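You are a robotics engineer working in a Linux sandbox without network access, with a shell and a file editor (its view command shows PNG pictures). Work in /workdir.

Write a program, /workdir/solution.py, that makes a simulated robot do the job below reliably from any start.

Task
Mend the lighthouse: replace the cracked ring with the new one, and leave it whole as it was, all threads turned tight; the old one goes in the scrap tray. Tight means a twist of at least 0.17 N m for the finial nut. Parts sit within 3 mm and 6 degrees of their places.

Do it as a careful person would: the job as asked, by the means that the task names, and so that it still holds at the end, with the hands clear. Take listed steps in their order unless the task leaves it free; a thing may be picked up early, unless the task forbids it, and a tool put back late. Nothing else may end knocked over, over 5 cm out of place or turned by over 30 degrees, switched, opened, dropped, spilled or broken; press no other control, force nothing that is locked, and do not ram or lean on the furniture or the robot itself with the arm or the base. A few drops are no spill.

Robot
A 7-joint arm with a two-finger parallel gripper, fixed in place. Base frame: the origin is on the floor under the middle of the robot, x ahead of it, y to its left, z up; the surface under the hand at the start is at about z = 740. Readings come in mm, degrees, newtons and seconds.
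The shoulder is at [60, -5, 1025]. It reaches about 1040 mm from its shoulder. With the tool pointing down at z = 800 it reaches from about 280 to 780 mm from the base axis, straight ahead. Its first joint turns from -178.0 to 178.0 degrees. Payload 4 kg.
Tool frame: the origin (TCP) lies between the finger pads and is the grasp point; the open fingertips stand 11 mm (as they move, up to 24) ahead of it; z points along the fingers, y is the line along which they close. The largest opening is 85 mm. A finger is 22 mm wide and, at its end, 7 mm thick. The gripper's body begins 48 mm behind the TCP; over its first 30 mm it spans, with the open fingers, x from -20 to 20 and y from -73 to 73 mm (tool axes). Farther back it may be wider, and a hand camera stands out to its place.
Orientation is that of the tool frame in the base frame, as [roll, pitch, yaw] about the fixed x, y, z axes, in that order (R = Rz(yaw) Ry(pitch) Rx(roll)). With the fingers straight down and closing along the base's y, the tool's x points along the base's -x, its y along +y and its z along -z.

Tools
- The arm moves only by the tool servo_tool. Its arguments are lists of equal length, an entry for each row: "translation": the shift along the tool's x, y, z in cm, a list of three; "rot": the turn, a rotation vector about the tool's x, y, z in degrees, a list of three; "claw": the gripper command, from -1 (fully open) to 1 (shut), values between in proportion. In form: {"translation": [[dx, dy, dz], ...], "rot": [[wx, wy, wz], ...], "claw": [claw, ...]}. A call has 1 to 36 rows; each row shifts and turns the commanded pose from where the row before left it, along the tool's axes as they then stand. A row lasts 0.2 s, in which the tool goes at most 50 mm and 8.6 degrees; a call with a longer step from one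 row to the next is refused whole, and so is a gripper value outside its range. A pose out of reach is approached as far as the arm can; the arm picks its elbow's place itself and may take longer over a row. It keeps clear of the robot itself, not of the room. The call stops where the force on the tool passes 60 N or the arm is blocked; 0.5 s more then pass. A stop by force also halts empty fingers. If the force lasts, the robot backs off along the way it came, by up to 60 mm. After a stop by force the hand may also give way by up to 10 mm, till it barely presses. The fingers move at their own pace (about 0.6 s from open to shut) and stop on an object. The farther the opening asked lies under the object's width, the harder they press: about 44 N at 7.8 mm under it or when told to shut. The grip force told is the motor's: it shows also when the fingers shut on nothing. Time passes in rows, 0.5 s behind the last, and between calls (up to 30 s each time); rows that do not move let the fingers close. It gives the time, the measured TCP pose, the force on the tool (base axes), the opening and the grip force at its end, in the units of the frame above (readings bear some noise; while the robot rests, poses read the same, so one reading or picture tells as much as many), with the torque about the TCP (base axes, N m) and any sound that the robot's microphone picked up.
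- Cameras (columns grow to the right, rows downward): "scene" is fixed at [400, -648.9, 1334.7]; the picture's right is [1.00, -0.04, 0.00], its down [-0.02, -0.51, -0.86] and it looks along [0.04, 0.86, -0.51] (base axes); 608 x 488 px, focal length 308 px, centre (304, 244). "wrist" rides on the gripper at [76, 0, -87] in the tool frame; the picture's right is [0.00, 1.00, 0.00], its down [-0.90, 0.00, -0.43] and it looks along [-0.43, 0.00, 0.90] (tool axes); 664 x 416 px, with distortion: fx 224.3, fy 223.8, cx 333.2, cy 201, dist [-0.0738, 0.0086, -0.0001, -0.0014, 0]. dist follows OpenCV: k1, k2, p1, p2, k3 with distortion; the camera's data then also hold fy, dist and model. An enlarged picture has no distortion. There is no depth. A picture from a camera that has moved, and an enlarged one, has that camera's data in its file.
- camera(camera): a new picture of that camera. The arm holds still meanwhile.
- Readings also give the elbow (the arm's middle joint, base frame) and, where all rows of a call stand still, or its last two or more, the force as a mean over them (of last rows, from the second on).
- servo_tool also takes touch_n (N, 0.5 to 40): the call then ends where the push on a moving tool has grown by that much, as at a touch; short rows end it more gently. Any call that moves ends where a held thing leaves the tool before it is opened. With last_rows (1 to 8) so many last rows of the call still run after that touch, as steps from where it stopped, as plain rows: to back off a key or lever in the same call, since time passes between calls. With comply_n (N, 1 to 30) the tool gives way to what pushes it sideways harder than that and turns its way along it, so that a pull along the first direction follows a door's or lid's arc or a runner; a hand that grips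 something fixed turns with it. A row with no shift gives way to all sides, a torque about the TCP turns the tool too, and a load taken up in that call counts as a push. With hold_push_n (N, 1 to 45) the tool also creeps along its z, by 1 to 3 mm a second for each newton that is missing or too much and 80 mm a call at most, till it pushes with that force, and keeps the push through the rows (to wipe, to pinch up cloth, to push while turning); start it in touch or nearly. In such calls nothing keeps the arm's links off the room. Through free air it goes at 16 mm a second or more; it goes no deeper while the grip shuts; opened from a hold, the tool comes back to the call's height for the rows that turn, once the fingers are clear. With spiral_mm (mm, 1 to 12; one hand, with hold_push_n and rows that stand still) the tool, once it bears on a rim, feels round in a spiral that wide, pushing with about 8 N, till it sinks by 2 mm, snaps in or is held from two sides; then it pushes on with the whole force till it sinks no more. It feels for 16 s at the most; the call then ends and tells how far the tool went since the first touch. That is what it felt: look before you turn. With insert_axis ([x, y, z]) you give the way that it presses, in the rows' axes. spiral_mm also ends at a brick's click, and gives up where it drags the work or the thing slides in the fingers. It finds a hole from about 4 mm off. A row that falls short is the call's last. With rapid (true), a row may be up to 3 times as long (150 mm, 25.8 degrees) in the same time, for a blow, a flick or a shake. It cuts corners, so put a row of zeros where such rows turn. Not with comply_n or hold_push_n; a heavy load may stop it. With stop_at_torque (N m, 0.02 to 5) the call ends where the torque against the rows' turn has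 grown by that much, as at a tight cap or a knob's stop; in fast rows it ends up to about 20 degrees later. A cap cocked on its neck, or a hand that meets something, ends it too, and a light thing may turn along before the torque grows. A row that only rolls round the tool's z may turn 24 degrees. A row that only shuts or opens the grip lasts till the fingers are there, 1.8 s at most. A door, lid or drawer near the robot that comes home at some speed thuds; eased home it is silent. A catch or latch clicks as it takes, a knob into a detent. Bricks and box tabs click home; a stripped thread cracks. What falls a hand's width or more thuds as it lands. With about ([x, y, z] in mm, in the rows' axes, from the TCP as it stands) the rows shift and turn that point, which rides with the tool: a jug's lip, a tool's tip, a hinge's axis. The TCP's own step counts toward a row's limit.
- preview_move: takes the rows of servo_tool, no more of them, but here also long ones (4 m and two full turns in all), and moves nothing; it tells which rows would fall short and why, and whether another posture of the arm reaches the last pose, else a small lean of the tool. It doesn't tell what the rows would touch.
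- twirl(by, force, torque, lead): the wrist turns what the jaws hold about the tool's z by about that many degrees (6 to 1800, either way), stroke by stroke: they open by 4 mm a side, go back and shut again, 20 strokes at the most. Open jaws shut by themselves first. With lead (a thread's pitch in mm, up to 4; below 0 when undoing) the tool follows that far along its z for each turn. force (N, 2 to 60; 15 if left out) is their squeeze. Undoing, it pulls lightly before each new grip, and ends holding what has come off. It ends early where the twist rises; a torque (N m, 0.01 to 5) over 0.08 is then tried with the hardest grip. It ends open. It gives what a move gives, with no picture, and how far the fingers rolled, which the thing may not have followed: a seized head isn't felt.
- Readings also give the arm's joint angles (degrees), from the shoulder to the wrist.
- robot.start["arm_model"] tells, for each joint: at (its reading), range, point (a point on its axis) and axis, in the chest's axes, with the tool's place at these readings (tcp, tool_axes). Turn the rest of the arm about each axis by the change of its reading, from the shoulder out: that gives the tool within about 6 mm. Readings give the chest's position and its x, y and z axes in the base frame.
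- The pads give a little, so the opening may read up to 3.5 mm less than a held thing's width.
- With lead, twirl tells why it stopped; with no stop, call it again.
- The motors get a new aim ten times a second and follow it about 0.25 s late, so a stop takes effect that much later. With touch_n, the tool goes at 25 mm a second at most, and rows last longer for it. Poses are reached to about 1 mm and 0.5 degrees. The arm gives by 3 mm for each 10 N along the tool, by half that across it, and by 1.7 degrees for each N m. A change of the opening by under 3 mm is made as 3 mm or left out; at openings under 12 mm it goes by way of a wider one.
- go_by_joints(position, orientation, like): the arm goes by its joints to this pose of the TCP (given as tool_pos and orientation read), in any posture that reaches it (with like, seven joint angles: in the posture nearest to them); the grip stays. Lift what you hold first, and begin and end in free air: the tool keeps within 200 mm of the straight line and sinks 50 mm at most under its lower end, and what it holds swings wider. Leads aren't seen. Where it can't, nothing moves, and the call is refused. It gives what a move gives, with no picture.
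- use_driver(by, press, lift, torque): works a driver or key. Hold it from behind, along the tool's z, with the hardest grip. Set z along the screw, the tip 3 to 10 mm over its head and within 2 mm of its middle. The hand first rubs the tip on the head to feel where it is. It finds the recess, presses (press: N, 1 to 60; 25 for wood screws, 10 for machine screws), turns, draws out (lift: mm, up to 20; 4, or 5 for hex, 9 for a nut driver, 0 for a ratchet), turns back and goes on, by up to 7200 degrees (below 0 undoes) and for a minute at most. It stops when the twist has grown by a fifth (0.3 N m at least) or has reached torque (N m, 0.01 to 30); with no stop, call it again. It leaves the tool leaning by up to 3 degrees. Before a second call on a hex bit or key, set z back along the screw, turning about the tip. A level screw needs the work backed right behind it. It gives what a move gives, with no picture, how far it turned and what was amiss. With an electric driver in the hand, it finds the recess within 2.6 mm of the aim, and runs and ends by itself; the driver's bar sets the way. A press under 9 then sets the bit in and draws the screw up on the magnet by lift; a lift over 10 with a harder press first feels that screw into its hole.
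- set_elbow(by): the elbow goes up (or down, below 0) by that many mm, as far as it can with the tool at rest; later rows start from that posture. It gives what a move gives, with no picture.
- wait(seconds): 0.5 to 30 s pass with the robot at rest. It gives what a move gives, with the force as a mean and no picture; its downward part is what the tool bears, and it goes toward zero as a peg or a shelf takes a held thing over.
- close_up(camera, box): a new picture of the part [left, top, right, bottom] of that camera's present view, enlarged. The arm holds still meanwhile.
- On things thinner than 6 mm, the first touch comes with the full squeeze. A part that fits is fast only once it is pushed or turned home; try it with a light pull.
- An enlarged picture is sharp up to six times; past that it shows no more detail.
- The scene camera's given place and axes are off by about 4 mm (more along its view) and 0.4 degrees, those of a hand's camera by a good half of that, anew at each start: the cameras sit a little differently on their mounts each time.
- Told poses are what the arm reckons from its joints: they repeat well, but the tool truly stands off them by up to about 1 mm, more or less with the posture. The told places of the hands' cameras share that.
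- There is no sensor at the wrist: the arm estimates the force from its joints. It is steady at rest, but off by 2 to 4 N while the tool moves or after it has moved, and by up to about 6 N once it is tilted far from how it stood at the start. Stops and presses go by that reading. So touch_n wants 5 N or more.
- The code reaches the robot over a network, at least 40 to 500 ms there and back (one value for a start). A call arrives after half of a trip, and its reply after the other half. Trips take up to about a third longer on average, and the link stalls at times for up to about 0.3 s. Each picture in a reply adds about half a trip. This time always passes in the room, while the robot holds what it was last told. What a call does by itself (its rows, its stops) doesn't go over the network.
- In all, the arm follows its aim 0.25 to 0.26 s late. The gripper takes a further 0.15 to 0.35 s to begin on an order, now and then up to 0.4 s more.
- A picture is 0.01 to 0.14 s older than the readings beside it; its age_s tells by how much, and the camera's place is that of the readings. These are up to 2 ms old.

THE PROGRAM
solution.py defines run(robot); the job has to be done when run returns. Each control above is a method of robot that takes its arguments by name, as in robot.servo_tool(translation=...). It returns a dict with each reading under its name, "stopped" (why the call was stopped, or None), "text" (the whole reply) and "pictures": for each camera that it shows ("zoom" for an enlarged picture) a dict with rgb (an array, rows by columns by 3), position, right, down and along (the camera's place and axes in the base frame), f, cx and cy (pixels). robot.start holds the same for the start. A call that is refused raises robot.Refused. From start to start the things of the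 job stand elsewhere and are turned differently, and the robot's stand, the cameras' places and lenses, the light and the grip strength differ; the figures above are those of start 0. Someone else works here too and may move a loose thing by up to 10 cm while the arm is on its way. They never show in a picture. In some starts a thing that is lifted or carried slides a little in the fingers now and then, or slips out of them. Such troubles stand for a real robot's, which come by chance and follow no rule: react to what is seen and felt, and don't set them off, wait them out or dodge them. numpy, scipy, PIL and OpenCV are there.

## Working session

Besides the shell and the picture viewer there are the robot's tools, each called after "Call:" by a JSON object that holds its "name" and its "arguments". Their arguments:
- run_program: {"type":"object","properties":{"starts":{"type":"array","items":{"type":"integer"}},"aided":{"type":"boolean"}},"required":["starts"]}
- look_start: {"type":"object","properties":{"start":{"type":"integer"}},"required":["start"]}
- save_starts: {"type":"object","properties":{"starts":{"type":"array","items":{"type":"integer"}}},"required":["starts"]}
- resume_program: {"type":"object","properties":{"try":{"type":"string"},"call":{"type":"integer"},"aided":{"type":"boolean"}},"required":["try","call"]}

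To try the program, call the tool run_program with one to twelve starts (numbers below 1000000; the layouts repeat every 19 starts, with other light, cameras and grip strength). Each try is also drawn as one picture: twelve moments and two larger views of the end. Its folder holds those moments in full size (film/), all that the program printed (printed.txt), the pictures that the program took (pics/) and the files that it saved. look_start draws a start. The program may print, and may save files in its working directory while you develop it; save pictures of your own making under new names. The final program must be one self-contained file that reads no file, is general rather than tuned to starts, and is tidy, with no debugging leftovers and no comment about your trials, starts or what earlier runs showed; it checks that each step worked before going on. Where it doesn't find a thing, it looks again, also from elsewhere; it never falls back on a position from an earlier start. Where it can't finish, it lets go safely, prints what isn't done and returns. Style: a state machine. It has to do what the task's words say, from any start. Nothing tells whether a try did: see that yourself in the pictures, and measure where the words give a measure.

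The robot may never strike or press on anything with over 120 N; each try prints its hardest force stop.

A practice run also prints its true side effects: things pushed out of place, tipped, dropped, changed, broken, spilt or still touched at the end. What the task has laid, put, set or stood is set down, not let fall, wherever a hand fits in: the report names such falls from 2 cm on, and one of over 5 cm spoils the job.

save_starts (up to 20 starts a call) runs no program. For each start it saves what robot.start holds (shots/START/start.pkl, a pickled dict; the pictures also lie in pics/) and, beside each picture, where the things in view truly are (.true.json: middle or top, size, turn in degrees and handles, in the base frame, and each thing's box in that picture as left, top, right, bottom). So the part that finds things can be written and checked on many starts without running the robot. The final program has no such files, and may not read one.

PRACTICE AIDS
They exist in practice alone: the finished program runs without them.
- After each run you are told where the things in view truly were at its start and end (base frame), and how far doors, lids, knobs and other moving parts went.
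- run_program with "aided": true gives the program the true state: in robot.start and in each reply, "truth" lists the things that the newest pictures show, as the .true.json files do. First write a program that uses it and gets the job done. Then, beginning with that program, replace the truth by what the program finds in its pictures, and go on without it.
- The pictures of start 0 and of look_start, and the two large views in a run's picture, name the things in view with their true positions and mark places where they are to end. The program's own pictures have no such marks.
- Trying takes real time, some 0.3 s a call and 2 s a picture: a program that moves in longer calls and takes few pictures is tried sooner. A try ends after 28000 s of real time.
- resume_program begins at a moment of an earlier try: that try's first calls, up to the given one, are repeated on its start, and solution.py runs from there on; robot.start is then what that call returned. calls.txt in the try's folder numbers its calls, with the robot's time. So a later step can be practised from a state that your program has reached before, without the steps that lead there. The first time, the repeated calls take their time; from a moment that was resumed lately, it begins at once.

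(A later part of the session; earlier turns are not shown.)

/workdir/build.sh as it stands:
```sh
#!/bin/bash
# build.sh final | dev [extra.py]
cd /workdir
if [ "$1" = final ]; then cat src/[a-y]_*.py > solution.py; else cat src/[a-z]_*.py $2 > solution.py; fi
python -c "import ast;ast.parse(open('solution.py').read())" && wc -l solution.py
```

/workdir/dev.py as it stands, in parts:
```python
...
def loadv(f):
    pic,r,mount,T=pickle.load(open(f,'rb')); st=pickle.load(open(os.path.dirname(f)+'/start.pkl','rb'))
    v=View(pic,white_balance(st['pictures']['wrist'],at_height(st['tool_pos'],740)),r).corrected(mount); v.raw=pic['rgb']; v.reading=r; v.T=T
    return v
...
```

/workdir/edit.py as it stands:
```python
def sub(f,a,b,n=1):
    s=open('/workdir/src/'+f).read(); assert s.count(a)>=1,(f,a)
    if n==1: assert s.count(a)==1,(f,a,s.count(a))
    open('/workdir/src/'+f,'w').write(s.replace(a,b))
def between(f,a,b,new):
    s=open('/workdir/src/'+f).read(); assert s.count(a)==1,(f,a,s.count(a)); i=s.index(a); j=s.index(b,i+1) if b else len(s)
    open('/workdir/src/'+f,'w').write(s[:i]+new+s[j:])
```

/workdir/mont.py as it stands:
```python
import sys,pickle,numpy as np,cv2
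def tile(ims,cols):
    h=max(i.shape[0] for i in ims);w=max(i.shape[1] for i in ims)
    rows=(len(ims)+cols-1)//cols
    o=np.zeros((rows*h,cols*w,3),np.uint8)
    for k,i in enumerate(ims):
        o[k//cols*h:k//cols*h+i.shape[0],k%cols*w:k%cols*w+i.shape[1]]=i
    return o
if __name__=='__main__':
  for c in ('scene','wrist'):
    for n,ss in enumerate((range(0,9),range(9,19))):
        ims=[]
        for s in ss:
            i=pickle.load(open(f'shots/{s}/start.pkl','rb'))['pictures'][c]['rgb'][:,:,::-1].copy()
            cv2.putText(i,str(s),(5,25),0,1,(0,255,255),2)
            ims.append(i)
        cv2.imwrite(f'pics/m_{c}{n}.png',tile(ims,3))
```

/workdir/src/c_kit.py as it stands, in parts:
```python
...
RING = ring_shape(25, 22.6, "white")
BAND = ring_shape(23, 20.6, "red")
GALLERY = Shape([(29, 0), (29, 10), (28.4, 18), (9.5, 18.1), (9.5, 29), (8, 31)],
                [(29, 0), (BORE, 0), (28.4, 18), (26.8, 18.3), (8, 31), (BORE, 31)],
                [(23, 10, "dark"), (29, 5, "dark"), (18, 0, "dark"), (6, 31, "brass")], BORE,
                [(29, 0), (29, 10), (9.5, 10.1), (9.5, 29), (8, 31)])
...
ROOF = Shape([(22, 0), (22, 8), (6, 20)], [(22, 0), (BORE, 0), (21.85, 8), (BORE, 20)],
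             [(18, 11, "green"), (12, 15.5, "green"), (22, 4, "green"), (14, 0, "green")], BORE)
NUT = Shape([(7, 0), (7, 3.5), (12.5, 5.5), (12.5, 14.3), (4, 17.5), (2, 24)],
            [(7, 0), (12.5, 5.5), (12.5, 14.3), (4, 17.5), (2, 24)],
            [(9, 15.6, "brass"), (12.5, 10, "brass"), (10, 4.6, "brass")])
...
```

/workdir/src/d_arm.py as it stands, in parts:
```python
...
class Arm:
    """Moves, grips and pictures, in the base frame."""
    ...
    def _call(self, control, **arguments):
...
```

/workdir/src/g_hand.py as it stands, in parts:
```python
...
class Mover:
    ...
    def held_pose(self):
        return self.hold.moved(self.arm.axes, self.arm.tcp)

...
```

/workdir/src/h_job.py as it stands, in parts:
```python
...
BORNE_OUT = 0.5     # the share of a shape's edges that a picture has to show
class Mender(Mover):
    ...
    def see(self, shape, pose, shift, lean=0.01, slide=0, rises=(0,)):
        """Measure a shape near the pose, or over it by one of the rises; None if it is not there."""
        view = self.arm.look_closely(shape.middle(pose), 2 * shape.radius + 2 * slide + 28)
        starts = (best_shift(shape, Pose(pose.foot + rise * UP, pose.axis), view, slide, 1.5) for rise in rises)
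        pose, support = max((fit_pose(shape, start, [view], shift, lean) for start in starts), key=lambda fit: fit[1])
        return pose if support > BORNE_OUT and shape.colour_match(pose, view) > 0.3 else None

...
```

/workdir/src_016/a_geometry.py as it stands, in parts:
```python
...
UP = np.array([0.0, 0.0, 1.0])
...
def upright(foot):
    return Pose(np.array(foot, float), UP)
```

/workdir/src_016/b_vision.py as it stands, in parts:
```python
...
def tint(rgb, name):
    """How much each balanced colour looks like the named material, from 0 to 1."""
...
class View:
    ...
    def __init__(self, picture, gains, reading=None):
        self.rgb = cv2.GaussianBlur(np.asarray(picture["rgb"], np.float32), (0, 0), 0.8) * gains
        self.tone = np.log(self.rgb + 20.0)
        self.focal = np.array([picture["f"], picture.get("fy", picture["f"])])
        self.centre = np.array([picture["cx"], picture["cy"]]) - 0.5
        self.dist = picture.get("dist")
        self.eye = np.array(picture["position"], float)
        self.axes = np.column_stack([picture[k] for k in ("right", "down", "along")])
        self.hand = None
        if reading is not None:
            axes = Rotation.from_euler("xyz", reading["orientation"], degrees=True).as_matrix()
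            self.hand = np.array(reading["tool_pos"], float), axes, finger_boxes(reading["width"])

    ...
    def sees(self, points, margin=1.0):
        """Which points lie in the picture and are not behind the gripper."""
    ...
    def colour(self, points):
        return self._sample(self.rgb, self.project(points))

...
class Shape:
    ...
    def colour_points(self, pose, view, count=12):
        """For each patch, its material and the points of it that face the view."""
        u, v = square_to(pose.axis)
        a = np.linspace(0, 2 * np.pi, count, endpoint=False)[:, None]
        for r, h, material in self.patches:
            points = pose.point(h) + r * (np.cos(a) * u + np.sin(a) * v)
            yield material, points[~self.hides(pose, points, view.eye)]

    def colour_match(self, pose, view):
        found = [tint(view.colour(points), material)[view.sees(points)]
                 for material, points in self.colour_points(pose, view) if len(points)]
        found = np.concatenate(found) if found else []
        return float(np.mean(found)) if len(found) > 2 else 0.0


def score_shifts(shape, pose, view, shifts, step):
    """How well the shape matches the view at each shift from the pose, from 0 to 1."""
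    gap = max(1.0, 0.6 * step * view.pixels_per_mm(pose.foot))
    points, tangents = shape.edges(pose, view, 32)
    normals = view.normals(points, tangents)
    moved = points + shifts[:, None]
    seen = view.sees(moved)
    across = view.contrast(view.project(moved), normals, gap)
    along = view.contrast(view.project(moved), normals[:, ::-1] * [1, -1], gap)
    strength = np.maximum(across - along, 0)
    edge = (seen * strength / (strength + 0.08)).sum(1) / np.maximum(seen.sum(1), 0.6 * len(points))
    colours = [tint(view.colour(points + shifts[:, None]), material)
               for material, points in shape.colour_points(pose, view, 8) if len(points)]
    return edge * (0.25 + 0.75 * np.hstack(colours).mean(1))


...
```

```bash
cd /workdir && python - <<'E'
from dev import *
ims=[]
for n in (257,267,247,315):
    v=loadv('runs/017_start120/v%03d.pkl'%n); t=v.T['lamp gallery']; p=upright(np.array(t['centre'])-15.5*UP)
    print(n,v.rgb.shape)
    for m,pts in GALLERY.colour_points(p,v):
        pts=pts[v.sees(pts)] if len(pts) else pts
        if len(pts): print('  ',m,len(pts),np.median(v.colour(pts),0).round(),tint(v.colour(pts),m).mean().round(2))
    ims.append(cv2.resize(np.clip(v.rgb,0,255).astype('u1')[:,:,::-1],(400,400)))
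cv2.imwrite('pics/g120.png',np.hstack(ims))
E
for m in "new ring" "cracked ring" "narrow band" "lantern glass" "lantern roof" "finial nut"; do echo "$m: $(grep -h "see $m" runs/01[67]_*/log.txt | awk '{print $5,$7,$9}' | sort -k3 | head -7 | tr '\n' ';')"; done
```

```text
257 (415, 664, 3)
   dark 9 [167. 132.  50.] 0.19
   brass 12 [233. 249. 241.] 0.0
267 (415, 664, 3)
   dark 12 [62. 50. 32.] 0.75
   brass 12 [233. 251. 235.] 0.0
247 (415, 664, 3)
   dark 12 [32. 28. 23.] 0.71
   brass 12 [176. 142.  42.] 1.0
315 (415, 664, 3)
   dark 9 [166. 128.  48.] 0.19
   brass 12 [232. 246. 237.] 0.0
new ring: NO 0.00 0.21;ok 0.87 0.91;ok 1.00 0.91;ok 1.00 0.92;ok 1.00 0.93;ok 1.00 0.93;ok 0.98 0.94;
cracked ring: ok 0.75 0.66;ok 1.00 0.83;ok 0.78 0.84;ok 0.78 0.86;ok 1.00 0.86;ok 0.95 0.87;ok 1.00 0.87;
narrow band: ok 0.89 0.77;ok 0.98 0.81;ok 1.00 0.85;ok 1.00 0.86;ok 1.00 0.86;ok 1.00 0.92;ok 0.98 0.93;
lantern glass: ok 0.99 1.00;ok 0.99 1.00;ok 1.00 1.00;ok 1.00 1.00;ok 1.00 1.00;ok 1.00 1.00;ok 1.00 1.00;
lantern roof: NO 0.34 0.42;ok 0.96 0.92;ok 0.94 0.94;ok 0.95 0.94;ok 0.90 0.95;ok 0.91 0.95;ok 0.98 0.95;
finial nut: ok 0.95 0.55;ok 0.99 0.58;ok 0.99 0.59;ok 0.99 0.59;ok 1.00 0.59;ok 0.98 0.60;ok 0.99 0.60;
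```

View /workdir/pics/g120.png

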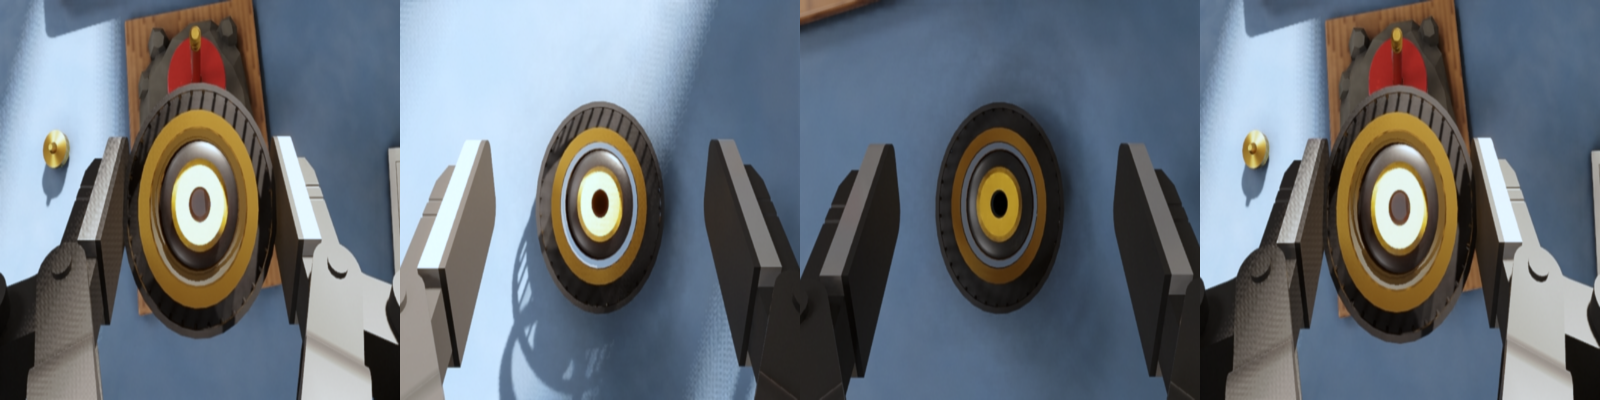

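```bash
cd /workdir && python - <<'E'
from edit import *
sub('b_vision.py','''        self.tone = np.log(self.rgb + 20.0)
''','''        self.tone = np.log(self.rgb + 20.0)
        self.glare = 240.0 * gains
''')
between('b_vision.py','    def colour_match(','def score_shifts(','''    def colour_match(self, pose, view):
        """How well the view's colours fit the shape at this pose; glare counts as half a fit."""
        found = []
        for material, points in self.colour_points(pose, view):
            if len(points):
                rgb = view.colour(points)
                found += list(np.maximum(tint(rgb, material), 0.5 * np.any(rgb > view.glare, -1))[view.sees(points)])
        return float(np.mean(found)) if len(found) > 2 else 0.0


''')
sub('c_kit.py','[(23, 10, "dark"), (29, 5, "dark"),','[(23, 10, "dark"), (27.6, 18.2, "dark"), (29, 5, "dark"),')
sub('h_job.py','''        return pose if support > BORNE_OUT and shape.colour_match(pose, view) > 0.3 else None''',
'''        return pose if support > BORNE_OUT and (self.hold or shape.colour_match(pose, view) > 0.3) else None''')
E
python - <<'E'
from dev import *
import re
S={'lamp gallery':GALLERY,'narrow band':BAND,'lantern roof':ROOF,'finial nut':NUT,'new ring':RING,'cracked ring':RING}
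res={}
for d in sorted(glob.glob('runs/017_*')):
    for l in open(d+'/log.txt'):
        m=re.match(r'\s+\[(\d+)\] see (.+?) (ok|NO) sup (\S+) col (\S+) foot \[(.*?)\]',l)
        if m and m[2] in S and float(m[4])>0.6:
            v=loadv(d+'/v%03d.pkl'%int(m[1])); p=upright([float(x) for x in m[6].split()])
            res.setdefault(m[2],[]).append((round(S[m[2]].colour_match(p,v),2),float(m[5]),d[9:],int(m[1])))
for k,v in res.items(): print(k,sorted(v)[:5])
E
grep -h "any_pose" runs/01[67]_*/log.txt | awk '{print $4,$6,$7,$NF}' | sort | head -40 | tr '\n' ';'
```

```text
finial nut [(0.59, 0.59, 'start110', 70), (0.6, 0.6, 'start110', 63), (0.63, 0.58, 'start120', 92), (0.68, 0.68, 'start12', 357), (0.69, 0.69, 'start105', 315)]
lantern roof [(0.95, 0.92, 'start120', 112), (0.95, 0.95, 'start110', 100), (0.95, 0.95, 'start110', 298), (0.95, 0.95, 'start110', 312), (0.96, 0.96, 'start11', 310)]
lamp gallery [(0.45, 0.05, 'start120', 286), (0.46, 0.07, 'start120', 289), (0.5, 0.11, 'start120', 260), (0.51, 0.12, 'start120', 257), (0.52, 0.42, 'start110', 129)]
narrow band [(0.78, 0.77, 'start120', 226), (0.8, 0.81, 'start110', 248), (0.86, 0.86, 'start16', 243), (0.93, 0.93, 'start110', 135), (0.94, 0.94, 'start120', 243)]
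cracked ring [(0.83, 0.83, 'start14', 155), (0.84, 0.84, 'start5', 397), (0.86, 0.86, 'start110', 404), (0.86, 0.86, 'start16', 152), (0.87, 0.87, 'start18', 153)]
new ring [(0.9, 0.91, 'start120', 197), (0.95, 0.95, 'start105', 210), (0.95, 0.97, 'start11', 228), (0.96, 0.96, 'start12', 235), (0.98, 0.94, 'start110', 213)]
0.00 [0.0, 0.0] 5.5s;0.17 [0.0, 0.0] 5.9s;0.19 [0.0, 0.0] 5.3s;0.22 [0.89, 0.71] 5.8s;0.31 [0.02, 0.03] 5.4s;0.32 [0.36, 0.76] 5.4s;0.34 [0.67, 0.62] 5.6s;0.35 [0.47, 0.25] 5.5s;0.36 [0.06, 0.43] 6.0s;0.36 [0.66, 0.96] 5.9s;0.36 [0.69, 0.75] 5.5s;0.42 [0.0, 0.0] 5.6s;0.44 [0.0, 0.0] 5.5s;0.44 [0.24, 0.23] 5.6s;0.47 [0.43, 0.28] 5.4s;0.49 [0.0, 0.2] 5.5s;0.51 [0.45, 0.13] 5.5s;0.51 [0.67, 0.57] 5.5s;0.52 [0.07, 0.14] 6.7s;0.53 [0.77, 0.54] 6.0s;0.64 [0.57, 0.78] 5.5s;0.70 [0.61, 0.69] 5.5s;0.82 [0.98, 0.97] 18.1s;0.84 [1.0, 1.0] 31.3s;0.85 [0.97, 0.97] 5.2s;0.85 [1.0, 1.0] 34.1s;0.86 [0.97, 0.97] 19.0s;0.87 [1.0, 0.96] 28.8s;0.87 [1.0, 0.99] 6.3s;0.87 [1.0, 1.0] 20.9s;0.88 [0.97, 0.97] 19.1s;0.88 [0.97, 1.0] 27.8s;0.88 [1.0, 0.99] 20.1s;0.88 [1.0, 1.0] 14.3s;0.89 [0.97, 0.97] 18.8s;0.89 [1.0, 0.97] 18.4s;0.89 [1.0, 1.0] 28.6s;0.90 [0.6, 0.6] 5.8s;0.90 [0.98, 0.99] 8.5s;0.90 [0.99, 1.0] 16.1s;
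```

```bash
cd /workdir && awk '/^== /{p=($0 ~ /nut/)} p' runs/017_start8/log.txt | grep -v set_elbow | cut -c1-200 | head -50; grep -c any_pose runs/01[67]_*/log.txt | tr '\n' ' '
```

```text
== [46] t=72.3 unscrew finial nut  stack 6
   [52] see finial nut ok sup 1.00 col 0.77 foot [ 266.07 -550.41  930.6 ] moved [0.53 0.08 0.6 ] err [ 0.1 -0.4  0.6] lean 0.0/0
      [59] twirl t=162.2 tcp [265.7, -549.6, 959.6] w 37.5 F [2.7, -0.1, 0.1]: fingers rolled: -651.0
   [62] see finial nut ok sup 0.99 col 0.81 foot [ 265.82 -549.68  932.15] moved [0.29 0.81 2.15] err [-0.2  0.3  0.2] lean 0.0/0
      [67] twirl t=241.5 tcp [266.1, -550.1, 961.6] w 37.5 F [2.5, 1.2, -0.5]: fingers rolled: -720.0
   [70] see finial nut ok sup 0.99 col 0.79 foot [ 265.85 -549.76  934.17] moved [0.31 0.73 4.17] err [-0.2  0.2  0.2] lean 0.0/0
      [72] twirl t=318.6 tcp [266.3, -550.2, 963.4] w 37.5 F [1.5, 1.1, 0.4]: fingers rolled: -720.0
   [75] see finial nut ok sup 0.99 col 0.79 foot [ 266.15 -549.91  936.08] moved [0.62 0.58 6.08] err [0.2 0.1 0.1] lean 0.0/0
      [77] twirl t=342.4 tcp [265.4, -549.9, 968.4] w 24.5 F [3.3, 0.5, -0.7]: fingers rolled: -180.0 / stopped: it has come off its thread and is still held
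== [79] t=345.1 set_aside finial nut  stack 5
   plan set the finial nut down cost 4 (array([ 265.54, -395.49,  766.9 ]), 'heading 78 tilt 0')
      [81] servo_tool t=349.2 tcp [266.3, -395.3, 886.3] w 14.3 F [2.7, 0.3, 0.1]: heard: thud / stopped in row 4: the held thing left the tool; the commanded pose is 
set_aside, finial nut: it slipped out of the fingers
== [81] t=349.2 find finial nut  stack 5
   [85] part_guesses [([273.0, -668.0], 0.08), ([325.0, -494.0], 0.05), ([161.0, -514.0], 0.04), ([234.0, -628.0], 0.03)]
   [91] any_pose sup 0.52 col [0.07, 0.14] foot [ 321.02 -467.52  782.97] axis [-0.01 -1.   -0.02] err [359.9   7.5  30.8] lean 90.9/0 (old) 6.7s
   [94] part_guesses [([-38.0, -486.0], 0.43), ([317.0, -489.0], 0.09), ([199.0, -483.0], 0.06), ([290.0, -486.0], 0.04)]
   [101] any_pose sup 0.95 col [0.73, 0.67] foot [ -38.56 -487.22  740.17] axis [-0.01 -0.01  1.  ] err [ 0.3 -0.3  0.2] lean 0.6/0 6.7s
== [325] t=761.0 pick_up finial nut  stack 5
   plan take the finial nut cost 2 (array([ -38.66, -487.3 ,  766.9 ]), 'heading -1 tilt -0')
   [329] see finial nut ok sup 0.97 col 0.69 foot [ -38.96 -486.77  740.  ] moved [-0.3   0.53  0.  ] err [0.  0.2 0. ] lean 0.0/0
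== [339] t=784.4 start_nut finial nut  stack 5
   [343] see finial nut ok sup 1.00 col 0.80 foot [ 231.46 -550.82  957.39] moved [ 0.53 -0.66  0.29] err [ 0.4 -0.7  0.4] lean 0.8/1
   [344] fit rod sup 0.97 col 1.00 foot [ 266.46 -550.76  930.  ] moved [-0.02  0.1  -0.  ] 
      [353] servo_tool t=803.1 tcp [265.9, -555.1, 966.0] w 24.5 F [1.2, -0.9, 1.0]: stopped in row 6: the force on the tool changed by as much as was aske
      [357] servo_tool t=808.0 tcp [267.0, -550.4, 963.6] w 24.5 F [2.9, 0.5, 1.6]: stopped in row 4: the force on the tool changed by as much as was aske
== [360] t=814.1 tighten finial nut  stack 6
   [363] see finial nut ok sup 1.00 col 0.88 foot [ 265.69 -550.61  935.85] moved [-0.76  0.15  5.85] err [-0.3 -0.6 -0.1] lean 0.0/0
      [370] twirl t=888.5 tcp [266.1, -550.8, 960.3] w 37.5 F [2.3, 0.0, -1.0]: fingers rolled: 850.0
   [373] see finial nut ok sup 1.00 col 0.81 foot [ 266.26 -550.3   934.06] moved [-0.2   0.46  4.06] err [ 0.3 -0.3  0.1] lean 0.0/0
      [378] twirl t=957.2 tcp [266.4, -550.5, 958.9] w 37.5 F [2.5, 0.0, 1.1]: fingers rolled: 720.0
   [381] see finial nut ok sup 1.00 col 0.80 foot [ 266.53 -550.01  931.87] moved [0.07 0.75 1.86] err [-0.5 -0.  -0.1] lean 0.0/0
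      [388] twirl t=1028.0 tcp [266.4, -550.2, 957.7] w 37.5 F [3.8, -1.5, -2.4]: fingers rolled: 720.0
   [391] see finial nut ok sup 1.00 col 0.80 foot [ 266.54 -550.29  929.66] moved [ 0.08  0.47 -0.34] err [-0.5 -0.3 -0.3] lean 0.0/0
      [398] twirl t=1061.9 tcp [266.3, -550.6, 957.6] w 37.5 F [1.8, -0.2, 1.1]: fingers rolled: 32.0 / stopped: the twist at the wrist rose to the torque asked for
   [401] see finial nut ok sup 1.00 col 0.84 foot [ 266.26 -550.6   929.66] moved [-0.2   0.16 -0.34] err [-0.7 -0.6 -0.3] lean 0.0/0
      [405] twirl t=1080.5 tcp [266.5, -550.8, 957.5] w 37.5 F [3.1, 0.0, 0.2]: fingers rolled: 2.0 / stopped: the twist at the wrist rose to the torque asked for
   [408] see finial nut ok sup 1.00 col 0.82 foot [ 266.24 -550.82  929.49] moved [-0.22 -0.06 -0.51] err [-0.8 -0.8 -0.5] lean 0.0/0
== [412] t=1091.0 inspect finial nut  stack 6
   [420] fit crown sup 0.95 col 0.94 foot [ 266.69 -549.94  910.6 ] moved [0.23 0.81 0.59] 
   [424] tray_in ((array([ 448.04, -557.99,  740.  ]), np.float64(10.0), 0.7280772924423218), None)
   [425] tray_in ((array([ 448.04, -557.99,  740.  ]), np.float64(10.0), 0.725691556930542), None)
   [426] see cracked ring ok sup 0.90 col 0.97 foot [ 447.78 -559.32  744.17] moved [ 0.24 -0.01  0.17] err [-0.2 -0.2  0.2] lean 0.7/0
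The new ring is in, the nut is tight, and the cracked ring is in the scrap tray.
END t=1108.4 calls 426
runs/016_start0/log.txt:1 runs/016_start1/log.txt:2 runs/016_start10/log.txt:9 runs/016_start13/log.txt:1 runs/016_start15/log.txt:1 runs/016_start17/log.txt:9 runs/016_start2/log.txt:1 runs/016_start3/log.txt:1 runs/016_start4/log.txt:1 runs/016_start5/log.txt:0 runs/016_start6/log.txt:1 runs/016_start8/log.txt:8 runs/017_start105/log.txt:1 runs/017_start11/log.txt:2 runs/017_start110/log.txt:1 runs/017_start12/log.txt:2 runs/017_start120/log.txt:1 runs/017_start14/log.txt:1 runs/017_start16/log.txt:1 runs/017_start18/log.txt:1 runs/017_start5/log.txt:1 runs/017_start7/log.txt:1 runs/017_start8/log.txt:3 runs/017_start9/log.txt:1 
```

```bash
cd /workdir && cat > drop.py <<'E'

# practice: let parts fall on the way
DROP_PARTS = None; DROP_P = 0.2; DROP_MAX = 3
_dropped = []; _rng = [None]; _rows0 = Arm._rows
def _rows_drop(arm, rows, **options):
    m = _M[0]
    if _rng[0] is None: _rng[0] = np.random.default_rng(int(abs(arm.first_view.rgb.sum())) % 100000)
    rng = _rng[0]
    if (arm.least_width and m.hold and not options and len(rows) >= 4 and m.part not in m.stack and m.part.name not in _dropped and len(_dropped) < DROP_MAX
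            and (DROP_PARTS is None or m.part.name in DROP_PARTS) and m.state.name in ('SET_ASIDE', 'SCRAP', 'THREAD', 'START_NUT') and m.held_pose().foot[2] > 790 and rng.random() < DROP_P):
        k = int(rng.integers(1, len(rows) + 1)); _dropped.append(m.part.name)
        shifts, turns = np.array(rows[:k]).transpose(1, 0, 2); claw = 1 - 2 * arm.opening / 85; wide = 1 - 2 * (arm.width + 8) / 85
        arm._call('servo_tool', translation=(shifts / 10).tolist(), rot=turns.tolist(), claw=([claw] * k + [wide] * 3)[-k:])
        print('DROP %s at %s in %s' % (m.part.name, m.held_pose().foot.round(), m.state.name))
        arm._call('wait', seconds=1)
        return _rows0(arm, np.zeros((1, 2, 3)))
    return _rows0(arm, rows, **options)
Arm._rows = _rows_drop
E
sed -e 's/^DROP_PARTS = None; DROP_P = 0.2/DROP_PARTS = ("lantern roof","lamp gallery","narrow band","new ring","cracked ring"); DROP_P = 0.2/' drop.py > /tmp/d.py; sed -i 's/\[-600:\]/[-900:]/' src/z_dev.py; ./build.sh dev /tmp/d.py
```

```text
1830 solution.py
```

Call:
{"name": "run_program", "arguments": {"starts": [120,101,102,103,104,106,107,108,109,111,112,113], "aided": true}}

```text
start 120: the program ran to its end; ended at 1576 s after 555 calls; force stops 0; side effects: beacon gallery on the floor; picture: runs/018_start120/film.png
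truly, at the start (base frame, mm): tower foot middle [600.0, 166.0, 783.0], turned -90.0 degrees; wide band middle [600.0, 166.0, 809.0], turned -90.0 degrees; ring middle [533.0, -41.0, 753.0], turned -139.0 degrees; narrow band middle [600.0, 166.0, 861.0], turned -90.0 degrees; lamp gallery middle [600.0, 166.0, 889.0], turned -90.0 degrees; lantern glass middle [600.0, 166.0, 897.0], turned -90.0 degrees; lantern roof middle [600.0, 166.0, 920.0], turned -90.0 degrees; finial nut middle [600.0, 166.0, 942.0], turned -90.0 degrees; cracked ring middle [600.0, 166.0, 835.0], turned -90.0 degrees; scrap tray top [489.0, 339.0, 744.0], turned -86.0 degrees; rock base middle [600.0, 150.0, 839.0], turned -90.0 degrees; scrap tray middle [489.0, 339.0, 751.0], turned -86.0 degrees
truly, at the end (base frame, mm): tower foot middle [600.0, 166.0, 783.0], turned -90.0 degrees; wide band middle [600.0, 166.0, 809.0], turned -90.0 degrees; ring middle [533.0, -41.0, 753.0], turned -139.0 degrees; narrow band middle [600.0, 166.0, 861.0], turned -90.0 degrees; lantern glass middle [415.0, -141.0, 759.0], turned 174.0 degrees; lantern roof middle [498.0, 76.0, 750.0], turned -60.0 degrees; finial nut middle [445.0, 166.0, 752.0], turned -5.0 degrees; cracked ring middle [600.0, 166.0, 835.0], turned -90.0 degrees; scrap tray top [489.0, 339.0, 744.0], turned -86.0 degrees
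DROP lantern roof at [464.  84. 957.] in SET_ASIDE
set_aside, lantern roof: it slipped out of the fingers
DROP lamp gallery at [609. 124. 957.] in SET_ASIDE
set_aside, lamp gallery: it slipped out of the fingers
find, lamp gallery: it is not in view
find, lamp gallery: it is not in view
find, lamp gallery: it is not in view
find, lamp gallery: it is not in view
find, lamp gallery: it is not in view
Not done: the new ring is not on the tower; the lamp gallery is not on the tower; the lantern glass is not on the tower; the lantern roof is not on thEND t=1576.0 calls 554

start 101: the program ran to its end; ended at 2161 s after 854 calls; force stops 0; side effects: beacon old ring on the floor; beacon old ring was dropped, not set down; picture: runs/018_start101/film.png
truly, at the start (base frame, mm): tower foot middle [600.0, 166.0, 783.0], turned -90.0 degrees; wide band middle [600.0, 166.0, 809.0], turned -90.0 degrees; ring middle [533.0, -41.0, 753.0], turned -139.0 degrees; narrow band middle [600.0, 166.0, 861.0], turned -90.0 degrees; lamp gallery middle [600.0, 166.0, 889.0], turned -90.0 degrees; lantern glass middle [600.0, 166.0, 897.0], turned -90.0 degrees; lantern roof middle [600.0, 166.0, 920.0], turned -90.0 degrees; finial nut middle [600.0, 166.0, 942.0], turned -90.0 degrees; cracked ring middle [600.0, 166.0, 835.0], turned -90.0 degrees; scrap tray top [489.0, 339.0, 744.0], turned -86.0 degrees
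truly, at the end (base frame, mm): tower foot middle [600.0, 166.0, 783.0], turned -90.0 degrees; wide band middle [601.0, 165.0, 809.0], turned -91.0 degrees; ring middle [489.0, 339.0, 757.0], turned -75.0 degrees; narrow band middle [389.0, 210.0, 753.0], turned -41.0 degrees; lamp gallery middle [639.0, -29.0, 755.0], turned -95.0 degrees; lantern glass middle [639.0, -29.0, 763.0], turned -95.0 degrees; lantern roof middle [439.0, 71.0, 750.0], turned -50.0 degrees; finial nut middle [445.0, 167.0, 752.0], turned -7.0 degrees; scrap tray top [489.0, 339.0, 744.0], turned -86.0 degrees
DROP lantern roof at [444.  73. 928.] in SET_ASIDE
set_aside, lantern roof: it slipped out of the fingers
DROP narrow band at [369. 231. 901.] in SET_ASIDE
set_aside, narrow band: it slipped out of the fingers
DROP cracked ring at [566. 207. 987.] in SCRAP
scrap, cracked ring: it slipped out of the fingers
find, cracked ring: it is not in view
find, cracked ring: it is not in view
find, cracked ring: it is not in view
pick_up, new ring: it is no longer where it was
find, new ring: it is not in view
find, new ring: it is not in view
find, new ring: it is not in view
find, new ring: it is not in view
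find, new ring: it is not in view
Not done: the new ring is not on the tower; the narrow band is not on the tower; the lamp gallery is not on the tower; the lantern glass is not on theEND t=2161.0 calls 854

start 102: the program ran to its end; ended at 1637 s after 547 calls; force stops 0; side effects: beacon gallery on the floor; picture: runs/018_start102/film.png
truly, at the start (base frame, mm): tower foot middle [600.0, 216.0, 783.0], turned -90.0 degrees; wide band middle [600.0, 216.0, 809.0], turned -90.0 degrees; ring middle [531.0, -41.0, 753.0], turned 117.0 degrees; narrow band middle [600.0, 216.0, 861.0], turned -90.0 degrees; lamp gallery middle [600.0, 216.0, 889.0], turned -90.0 degrees; lantern glass middle [600.0, 216.0, 897.0], turned -90.0 degrees; lantern roof middle [600.0, 216.0, 920.0], turned -90.0 degrees; finial nut middle [600.0, 216.0, 942.0], turned -90.0 degrees; cracked ring middle [600.0, 216.0, 835.0], turned -90.0 degrees; scrap tray top [618.0, 415.0, 744.0], turned -109.0 degrees; rock base middle [600.0, 200.0, 839.0], turned -90.0 degrees; scrap tray middle [618.0, 415.0, 751.0], turned -109.0 degrees
truly, at the end (base frame, mm): 
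DROP lantern roof at [445. 121. 872.] in SET_ASIDE
set_aside, lantern roof: it slipped out of the fingers
DROP lamp gallery at [562. 240. 956.] in SET_ASIDE
set_aside, lamp gallery: it slipped out of the fingers
find, lamp gallery: it is not in view
find, lamp gallery: it is not in view
find, lamp gallery: it is not in view
find, lamp gallery: it is not in view
find, lamp gallery: it is not in view
Not done: the new ring is not on the tower; the lamp gallery is not on the tower; the lantern glass is not on the tower; the lantern roof is not on thEND t=1636.5 calls 542

start 103: the program ran to its end; ended at 1124 s after 466 calls; force stops 0; side effects: none; picture: runs/018_start103/film.png
truly, at the start (base frame, mm): tower foot middle [266.0, -550.0, 783.0], turned 180.0 degrees; wide band middle [266.0, -550.0, 809.0], turned 180.0 degrees; ring middle [58.0, -608.0, 753.0], turned 178.0 degrees; narrow band middle [266.0, -550.0, 861.0], turned 180.0 degrees; lamp gallery middle [266.0, -550.0, 889.0], turned 180.0 degrees; lantern roof middle [266.0, -550.0, 920.0], turned 180.0 degrees; cracked ring middle [266.0, -550.0, 835.0], turned 180.0 degrees; scrap tray top [449.0, -557.0, 744.0], turned -171.0 degrees; rock base middle [250.0, -550.0, 839.0], turned 180.0 degrees
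truly, at the end (base frame, mm): tower foot middle [267.0, -550.0, 783.0], turned -180.0 degrees; wide band middle [267.0, -550.0, 809.0], turned -180.0 degrees; ring middle [267.0, -549.0, 835.0], turned -57.0 degrees; narrow band middle [266.0, -550.0, 861.0], turned 98.0 degrees; lamp gallery middle [267.0, -551.0, 889.0], turned -174.0 degrees; lantern glass middle [267.0, -551.0, 897.0], turned 173.0 degrees; lantern roof middle [267.0, -551.0, 920.0], turned 180.0 degrees; finial nut middle [267.0, -550.0, 942.0], turned -112.0 degrees; cracked ring middle [448.0, -558.0, 757.0], turned 69.0 degrees; scrap tray top [449.0, -557.0, 744.0], turned -171.0 degrees; scrap tray middle [449.0, -557.0, 751.0], turned -171.0 degrees; rock base middle [251.0, -550.0, 839.0], turned -180.0 degrees
DROP lamp gallery at [ 366. -400.  790.] in SET_ASIDE
set_aside, lamp gallery: it slipped out of the fingers
DROP narrow band at [  66. -499.  871.] in SET_ASIDE
set_aside, narrow band: it slipped out of the fingers
The new ring is in, the nut is tight, and the cracked ring is in the scrap tray.
END t=1122.7 calls 466

start 104: the program ran to its end; ended at 1702 s after 623 calls; force stops 0; side effects: beacon narrow band on the floor; picture: runs/018_start104/film.png
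truly, at the start (base frame, mm): tower foot middle [550.0, 166.0, 783.0], turned -90.0 degrees; wide band middle [550.0, 166.0, 809.0], turned -90.0 degrees; ring middle [408.0, 79.0, 753.0], turned 42.0 degrees; narrow band middle [550.0, 166.0, 861.0], turned -90.0 degrees; lamp gallery middle [550.0, 166.0, 889.0], turned -90.0 degrees; lantern glass middle [550.0, 166.0, 897.0], turned -90.0 degrees; lantern roof middle [550.0, 166.0, 920.0], turned -90.0 degrees; finial nut middle [550.0, 166.0, 942.0], turned -90.0 degrees; cracked ring middle [550.0, 166.0, 835.0], turned -90.0 degrees; scrap tray top [616.0, 362.0, 744.0], turned -106.0 degrees; rock base middle [550.0, 150.0, 839.0], turned -90.0 degrees
truly, at the end (base frame, mm): tower foot middle [550.0, 166.0, 783.0], turned -90.0 degrees; wide band middle [550.0, 167.0, 809.0], turned -90.0 degrees; ring middle [550.0, 166.0, 835.0], turned 12.0 degrees; lamp gallery middle [552.0, -31.0, 755.0], turned -87.0 degrees; lantern glass middle [553.0, -31.0, 763.0], turned -81.0 degrees; lantern roof middle [400.0, 282.0, 750.0], turned -64.0 degrees; finial nut middle [395.0, 186.0, 752.0], turned 11.0 degrees; cracked ring middle [616.0, 367.0, 757.0], turned -60.0 degrees; scrap tray top [616.0, 362.0, 744.0], turned -106.0 degrees; leaflet middle [919.0, 61.0, 873.0], turned -92.0 degrees; rock base middle [550.0, 150.0, 839.0], turned -90.0 degrees
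thread, new ring: it slipped out of the fingers
DROP narrow band at [507.  68. 956.] in THREAD
thread, narrow band: it slipped out of the fingers
find, narrow band: it is not in view
find, narrow band: it is not in view
find, narrow band: it is not in view
find, narrow band: it is not in view
find, narrow band: it is not in view
Not done: the narrow band is not on the tower; the lamp gallery is not on the tower; the lantern glass is not on the tower; the lantern roof is not onEND t=1701.8 calls 623

start 106: the program ran to its end; ended at 1558 s after 532 calls; force stops 0; side effects: none; picture: runs/018_start106/film.png
truly, at the start (base frame, mm): tower foot middle [550.0, 166.0, 783.0], turned -90.0 degrees; wide band middle [550.0, 166.0, 809.0], turned -90.0 degrees; ring middle [631.0, -45.0, 753.0], turned 168.0 degrees; narrow band middle [550.0, 166.0, 861.0], turned -90.0 degrees; lamp gallery middle [550.0, 166.0, 889.0], turned -90.0 degrees; lantern glass middle [550.0, 166.0, 897.0], turned -90.0 degrees; lantern roof middle [550.0, 166.0, 920.0], turned -90.0 degrees; finial nut middle [550.0, 166.0, 942.0], turned -90.0 degrees; cracked ring middle [550.0, 166.0, 835.0], turned -90.0 degrees; scrap tray top [605.0, 376.0, 744.0], turned -63.0 degrees; rock base middle [550.0, 150.0, 839.0], turned -90.0 degrees
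truly, at the end (base frame, mm): tower foot middle [550.0, 166.0, 783.0], turned -90.0 degrees; wide band middle [550.0, 166.0, 809.0], turned -90.0 degrees; ring middle [631.0, -45.0, 753.0], turned 168.0 degrees; narrow band middle [550.0, 166.0, 861.0], turned -90.0 degrees; lamp gallery middle [511.0, -48.0, 770.0], turned -67.0 degrees; lantern glass middle [479.0, -68.0, 759.0], turned -67.0 degrees; lantern roof middle [512.0, 401.0, 750.0], turned -51.0 degrees; finial nut middle [394.0, 166.0, 752.0], turned 6.0 degrees; cracked ring middle [550.0, 166.0, 835.0], turned -90.0 degrees; scrap tray top [605.0, 376.0, 744.0], turned -63.0 degrees; rock base middle [550.0, 150.0, 839.0], turned -90.0 degrees; leaflet middle [799.0, -147.0, 873.0], turned -93.0 degrees
DROP lantern roof at [433. 237. 954.] in SET_ASIDE
set_aside, lantern roof: it slipped out of the fingers
DROP lamp gallery at [526. -34. 818.] in SET_ASIDE
set_aside, lamp gallery: it slipped out of the fingers
find, lamp gallery: it is not in view
find, lamp gallery: it is not in view
find, lamp gallery: it is not in view
find, lamp gallery: it is not in view
find, lamp gallery: it is not in view
Not done: the new ring is not on the tower; the lamp gallery is not on the tower; the lantern glass is not on the tower; the lantern roof is not on thEND t=1557.9 calls 529

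start 107: the program ran to its end; ended at 1218 s after 458 calls; force stops 0; side effects: none; picture: runs/018_start107/film.png
truly, at the start (base frame, mm): tower foot middle [550.0, 216.0, 783.0], turned -90.0 degrees; wide band middle [550.0, 216.0, 809.0], turned -90.0 degrees; ring middle [635.0, -28.0, 753.0], turned -122.0 degrees; narrow band middle [550.0, 216.0, 861.0], turned -90.0 degrees; lamp gallery middle [550.0, 216.0, 889.0], turned -90.0 degrees; lantern glass middle [550.0, 216.0, 897.0], turned -90.0 degrees; lantern roof middle [550.0, 216.0, 920.0], turned -90.0 degrees; finial nut middle [550.0, 216.0, 942.0], turned -90.0 degrees; cracked ring middle [550.0, 216.0, 835.0], turned -90.0 degrees; scrap tray top [616.0, 408.0, 744.0], turned -93.0 degrees; rock base middle [550.0, 200.0, 839.0], turned -90.0 degrees
truly, at the end (base frame, mm): tower foot middle [550.0, 217.0, 783.0], turned -90.0 degrees; wide band middle [550.0, 217.0, 809.0], turned -90.0 degrees; ring middle [549.0, 216.0, 835.0], turned 70.0 degrees; narrow band middle [549.0, 217.0, 861.0], turned 78.0 degrees; lamp gallery middle [550.0, 218.0, 889.0], turned -90.0 degrees; lantern glass middle [549.0, 218.0, 897.0], turned -90.0 degrees; lantern roof middle [550.0, 218.0, 920.0], turned -90.0 degrees; finial nut middle [550.0, 217.0, 942.0], turned -19.0 degrees; cracked ring middle [615.0, 408.0, 757.0], turned 137.0 degrees; scrap tray top [616.0, 408.0, 744.0], turned -93.0 degrees; scrap tray middle [616.0, 408.0, 751.0], turned -93.0 degrees; rock base middle [550.0, 201.0, 839.0], turned -90.0 degrees
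DROP narrow band at [441. 141. 956.] in THREAD
thread, narrow band: it slipped out of the fingers
The new ring is in, the nut is tight, and the cracked ring is in the scrap tray.
END t=1215.3 calls 458

start 108: the program ran to its end; ended at 1165 s after 464 calls; force stops 0; side effects: beacon old ring was dropped, not set down; picture: runs/018_start108/film.png
truly, at the start (base frame, mm): tower foot middle [650.0, 216.0, 783.0], turned -90.0 degrees; wide band middle [650.0, 216.0, 809.0], turned -90.0 degrees; ring middle [722.0, 23.0, 753.0], turned -87.0 degrees; narrow band middle [650.0, 216.0, 861.0], turned -90.0 degrees; lamp gallery middle [650.0, 216.0, 889.0], turned -90.0 degrees; lantern glass middle [650.0, 216.0, 897.0], turned -90.0 degrees; lantern roof middle [650.0, 216.0, 920.0], turned -90.0 degrees; finial nut middle [650.0, 216.0, 942.0], turned -90.0 degrees; cracked ring middle [650.0, 216.0, 835.0], turned -90.0 degrees; scrap tray top [658.0, 395.0, 744.0], turned -102.0 degrees; rock base middle [650.0, 200.0, 839.0], turned -90.0 degrees
truly, at the end (base frame, mm): tower foot middle [650.0, 216.0, 783.0], turned -90.0 degrees; wide band middle [649.0, 216.0, 809.0], turned -90.0 degrees; ring middle [650.0, 216.0, 835.0], turned -94.0 degrees; narrow band middle [650.0, 217.0, 861.0], turned -153.0 degrees; lamp gallery middle [651.0, 216.0, 889.0], turned -90.0 degrees; lantern glass middle [650.0, 215.0, 897.0], turned -90.0 degrees; lantern roof middle [650.0, 216.0, 920.0], turned -106.0 degrees; finial nut middle [650.0, 216.0, 942.0], turned -21.0 degrees; cracked ring middle [634.0, 392.0, 757.0], turned -44.0 degrees; scrap tray top [657.0, 395.0, 744.0], turned -102.0 degrees; scrap tray middle [657.0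, 395.0, 751.0], turned -102.0 degrees; rock base middle [650.0, 200.0, 839.0], turned -90.0 degrees
DROP lantern roof at [495. 121. 872.] in SET_ASIDE
set_aside, lantern roof: it slipped out of the fingers
DROP narrow band at [639. 150. 956.] in SET_ASIDE
set_aside, narrow band: it slipped out of the fingers
DROP cracked ring at [644. 374. 882.] in SCRAP
scrap, cracked ring: it slipped out of the fingers
pick_up, lantern roof: it is no longer where it was
The new ring is in, the nut is tight, and the cracked ring is in the scrap tray.
END t=1164.2 calls 464

start 109: the program ran to its end; ended at 1382 s after 526 calls; force stops 0; side effects: beacon narrow band is still touched; picture: runs/018_start109/film.png
truly, at the start (base frame, mm): tower foot middle [550.0, 216.0, 783.0], turned -90.0 degrees; wide band middle [550.0, 216.0, 809.0], turned -90.0 degrees; ring middle [411.0, 38.0, 753.0], turned 80.0 degrees; narrow band middle [550.0, 216.0, 861.0], turned -90.0 degrees; lamp gallery middle [550.0, 216.0, 889.0], turned -90.0 degrees; lantern glass middle [550.0, 216.0, 897.0], turned -90.0 degrees; lantern roof middle [550.0, 216.0, 920.0], turned -90.0 degrees; finial nut middle [550.0, 216.0, 942.0], turned -90.0 degrees; cracked ring middle [550.0, 216.0, 835.0], turned -90.0 degrees; scrap tray top [472.0, 425.0, 744.0], turned -86.0 degrees
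truly, at the end (base frame, mm): tower foot middle [551.0, 216.0, 783.0], turned -90.0 degrees; wide band middle [551.0, 216.0, 809.0], turned -90.0 degrees; ring middle [411.0, 38.0, 753.0], turned 80.0 degrees; narrow band middle [60.0, 72.0, 762.0], turned -160.0 degrees; lamp gallery middle [348.0, 316.0, 755.0], turned -31.0 degrees; lantern glass middle [348.0, 316.0, 763.0], turned -31.0 degrees; lantern roof middle [549.0, 16.0, 750.0], turned -87.0 degrees; finial nut middle [394.0, 217.0, 752.0], turned 3.0 degrees; cracked ring middle [551.0, 216.0, 835.0], turned -90.0 degrees; scrap tray top [472.0, 425.0, 744.0], turned -86.0 degrees
DROP narrow band at [447. 157. 957.] in SET_ASIDE
set_aside, narrow band: it slipped out of the fingers
find, narrow band: it is not in view
find, narrow band: it is not in view
find, narrow band: it is not in view
find, narrow band: it is not in view
find, narrow band: it is not in view
Not done: the new ring is not on the tower; the narrow band is not on the tower; the lamp gallery is not on the tower; the lantern glass is not on theEND t=1381.8 calls 523

start 111: the program ran to its end; ended at 1865 s after 874 calls; force stops 0; side effects: none; picture: runs/018_start111/film.png
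truly, at the start (base frame, mm): tower foot middle [550.0, 216.0, 783.0], turned -90.0 degrees; wide band middle [550.0, 216.0, 809.0], turned -90.0 degrees; ring middle [503.0, -21.0, 753.0], turned 55.0 degrees; narrow band middle [550.0, 216.0, 861.0], turned -90.0 degrees; lamp gallery middle [550.0, 216.0, 889.0], turned -90.0 degrees; lantern glass middle [550.0, 216.0, 897.0], turned -90.0 degrees; lantern roof middle [550.0, 216.0, 920.0], turned -90.0 degrees; finial nut middle [550.0, 216.0, 942.0], turned -90.0 degrees; cracked ring middle [550.0, 216.0, 835.0], turned -90.0 degrees
truly, at the end (base frame, mm): tower foot middle [550.0, 216.0, 783.0], turned -90.0 degrees; wide band middle [550.0, 216.0, 809.0], turned -90.0 degrees; ring middle [550.0, 216.0, 835.0], turned -125.0 degrees; narrow band middle [550.0, 216.0, 861.0], turned 147.0 degrees; lamp gallery middle [548.0, 345.0, 770.0], turned -36.0 degrees; lantern glass middle [575.0, -75.0, 753.0], turned -109.0 degrees; lantern roof middle [395.0, 302.0, 750.0], turned -67.0 degrees; finial nut middle [394.0, 207.0, 752.0], turned 2.0 degrees; cracked ring middle [609.0, 410.0, 757.0], turned 148.0 degrees; scrap tray top [609.0, 411.0, 744.0], turned -86.0 degrees; rock base middle [550.0, 200.0, 839.0], turned -90.0 degrees
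thread, new ring: its hole does not find the rod
DROP narrow band at [547. 180. 957.] in THREAD
thread, narrow band: it slipped out of the fingers
DROP lamp gallery at [550. 194. 957.] in THREAD
thread, lamp gallery: it slipped out of the fingers
find, lamp gallery: it is not in view
find, lamp gallery: it is not in view
find, lamp gallery: it is not in view
find, lamp gallery: it is not in view
find, lamp gallery: it is not in view
Not done: the lamp gallery is not on the tower; the lantern glass is not on the tower; the lantern roof is not on the tower; the finial nut is not on END t=1864.8 calls 874

start 112: the program ran to its end; ended at 1649 s after 668 calls; force stops 0; side effects: none; picture: runs/018_start112/film.png
truly, at the start (base frame, mm): tower foot middle [600.0, 116.0, 783.0], turned -90.0 degrees; wide band middle [600.0, 116.0, 809.0], turned -90.0 degrees; ring middle [516.0, -67.0, 753.0], turned -152.0 degrees; narrow band middle [600.0, 116.0, 861.0], turned -90.0 degrees; lamp gallery middle [600.0, 116.0, 889.0], turned -90.0 degrees; lantern glass middle [600.0, 116.0, 897.0], turned -90.0 degrees; lantern roof middle [600.0, 116.0, 920.0], turned -90.0 degrees; finial nut middle [600.0, 116.0, 942.0], turned -90.0 degrees; cracked ring middle [600.0, 116.0, 835.0], turned -90.0 degrees; scrap tray top [595.0, 282.0, 744.0], turned -79.0 degrees; rock base middle [600.0, 100.0, 839.0], turned -90.0 degrees
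truly, at the end (base frame, mm): tower foot middle [600.0, 116.0, 783.0], turned -90.0 degrees; wide band middle [601.0, 116.0, 809.0], turned -90.0 degrees; ring middle [599.0, 117.0, 835.0], turned 14.0 degrees; narrow band middle [600.0, 116.0, 861.0], turned -90.0 degrees; lamp gallery middle [500.0, 59.0, 761.0], turned -78.0 degrees; lantern glass middle [424.0, 59.0, 753.0], turned -131.0 degrees; lantern roof middle [258.0, 581.0, 750.0], turned -127.0 degrees; finial nut middle [444.0, 116.0, 752.0], turned -10.0 degrees; cracked ring middle [596.0, 281.0, 757.0], turned 160.0 degrees; scrap tray top [595.0, 282.0, 744.0], turned -79.0 degrees
DROP lantern roof at [525. 165. 957.] in SET_ASIDE
set_aside, lantern roof: it slipped out of the fingers
DROP lamp gallery at [484.  41. 957.] in SET_ASIDE
set_aside, lamp gallery: it slipped out of the fingers
pick_up, lamp gallery: the hand fell short of its pose
find, lamp gallery: it is not in view
find, lamp gallery: it is not in view
find, lamp gallery: it is not in view
find, lamp gallery: it is not in view
find, lamp gallery: it is not in view
Not done: the lamp gallery is not on the tower; the lantern glass is not on the tower; the lantern roof is not on the tower; the finial nut is not on END t=1649.4 calls 664

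start 113: the program ran to its end; ended at 1026 s after 440 calls; force stops 0; side effects: none; picture: runs/018_start113/film.png
truly, at the start (base frame, mm): tower foot middle [550.0, 266.0, 783.0], turned -90.0 degrees; wide band middle [550.0, 266.0, 809.0], turned -90.0 degrees; ring middle [551.0, 44.0, 753.0], turned -40.0 degrees; narrow band middle [550.0, 266.0, 861.0], turned -90.0 degrees; lamp gallery middle [550.0, 266.0, 889.0], turned -90.0 degrees; lantern glass middle [550.0, 266.0, 897.0], turned -90.0 degrees; lantern roof middle [550.0, 266.0, 920.0], turned -90.0 degrees; finial nut middle [550.0, 266.0, 942.0], turned -90.0 degrees; cracked ring middle [550.0, 266.0, 835.0], turned -90.0 degrees; scrap tray top [597.0, 437.0, 744.0], turned -90.0 degrees
truly, at the end (base frame, mm): tower foot middle [550.0, 267.0, 783.0], turned -90.0 degrees; wide band middle [550.0, 267.0, 809.0], turned -90.0 degrees; ring middle [551.0, 267.0, 835.0], turned 118.0 degrees; narrow band middle [550.0, 267.0, 861.0], turned -90.0 degrees; lamp gallery middle [550.0, 268.0, 889.0], turned -91.0 degrees; lantern glass middle [550.0, 268.0, 897.0], turned -90.0 degrees; lantern roof middle [551.0, 267.0, 920.0], turned -121.0 degrees; finial nut middle [550.0, 267.0, 942.0], turned -39.0 degrees; cracked ring middle [598.0, 439.0, 757.0], turned 136.0 degrees; scrap tray top [597.0, 437.0, 744.0], turned -90.0 degrees; scrap tray middle [597.0, 437.0, 751.0], turned -90.0 degrees; rock base middle [550.0, 251.0, 839.0], turned -90.0 degrees
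DROP lantern roof at [531. 254. 957.] in SET_ASIDE
set_aside, lantern roof: it slipped out of the fingers
The new ring is in, the nut is tight, and the cracked ring is in the scrap tray.
END t=1025.1 calls 440
```

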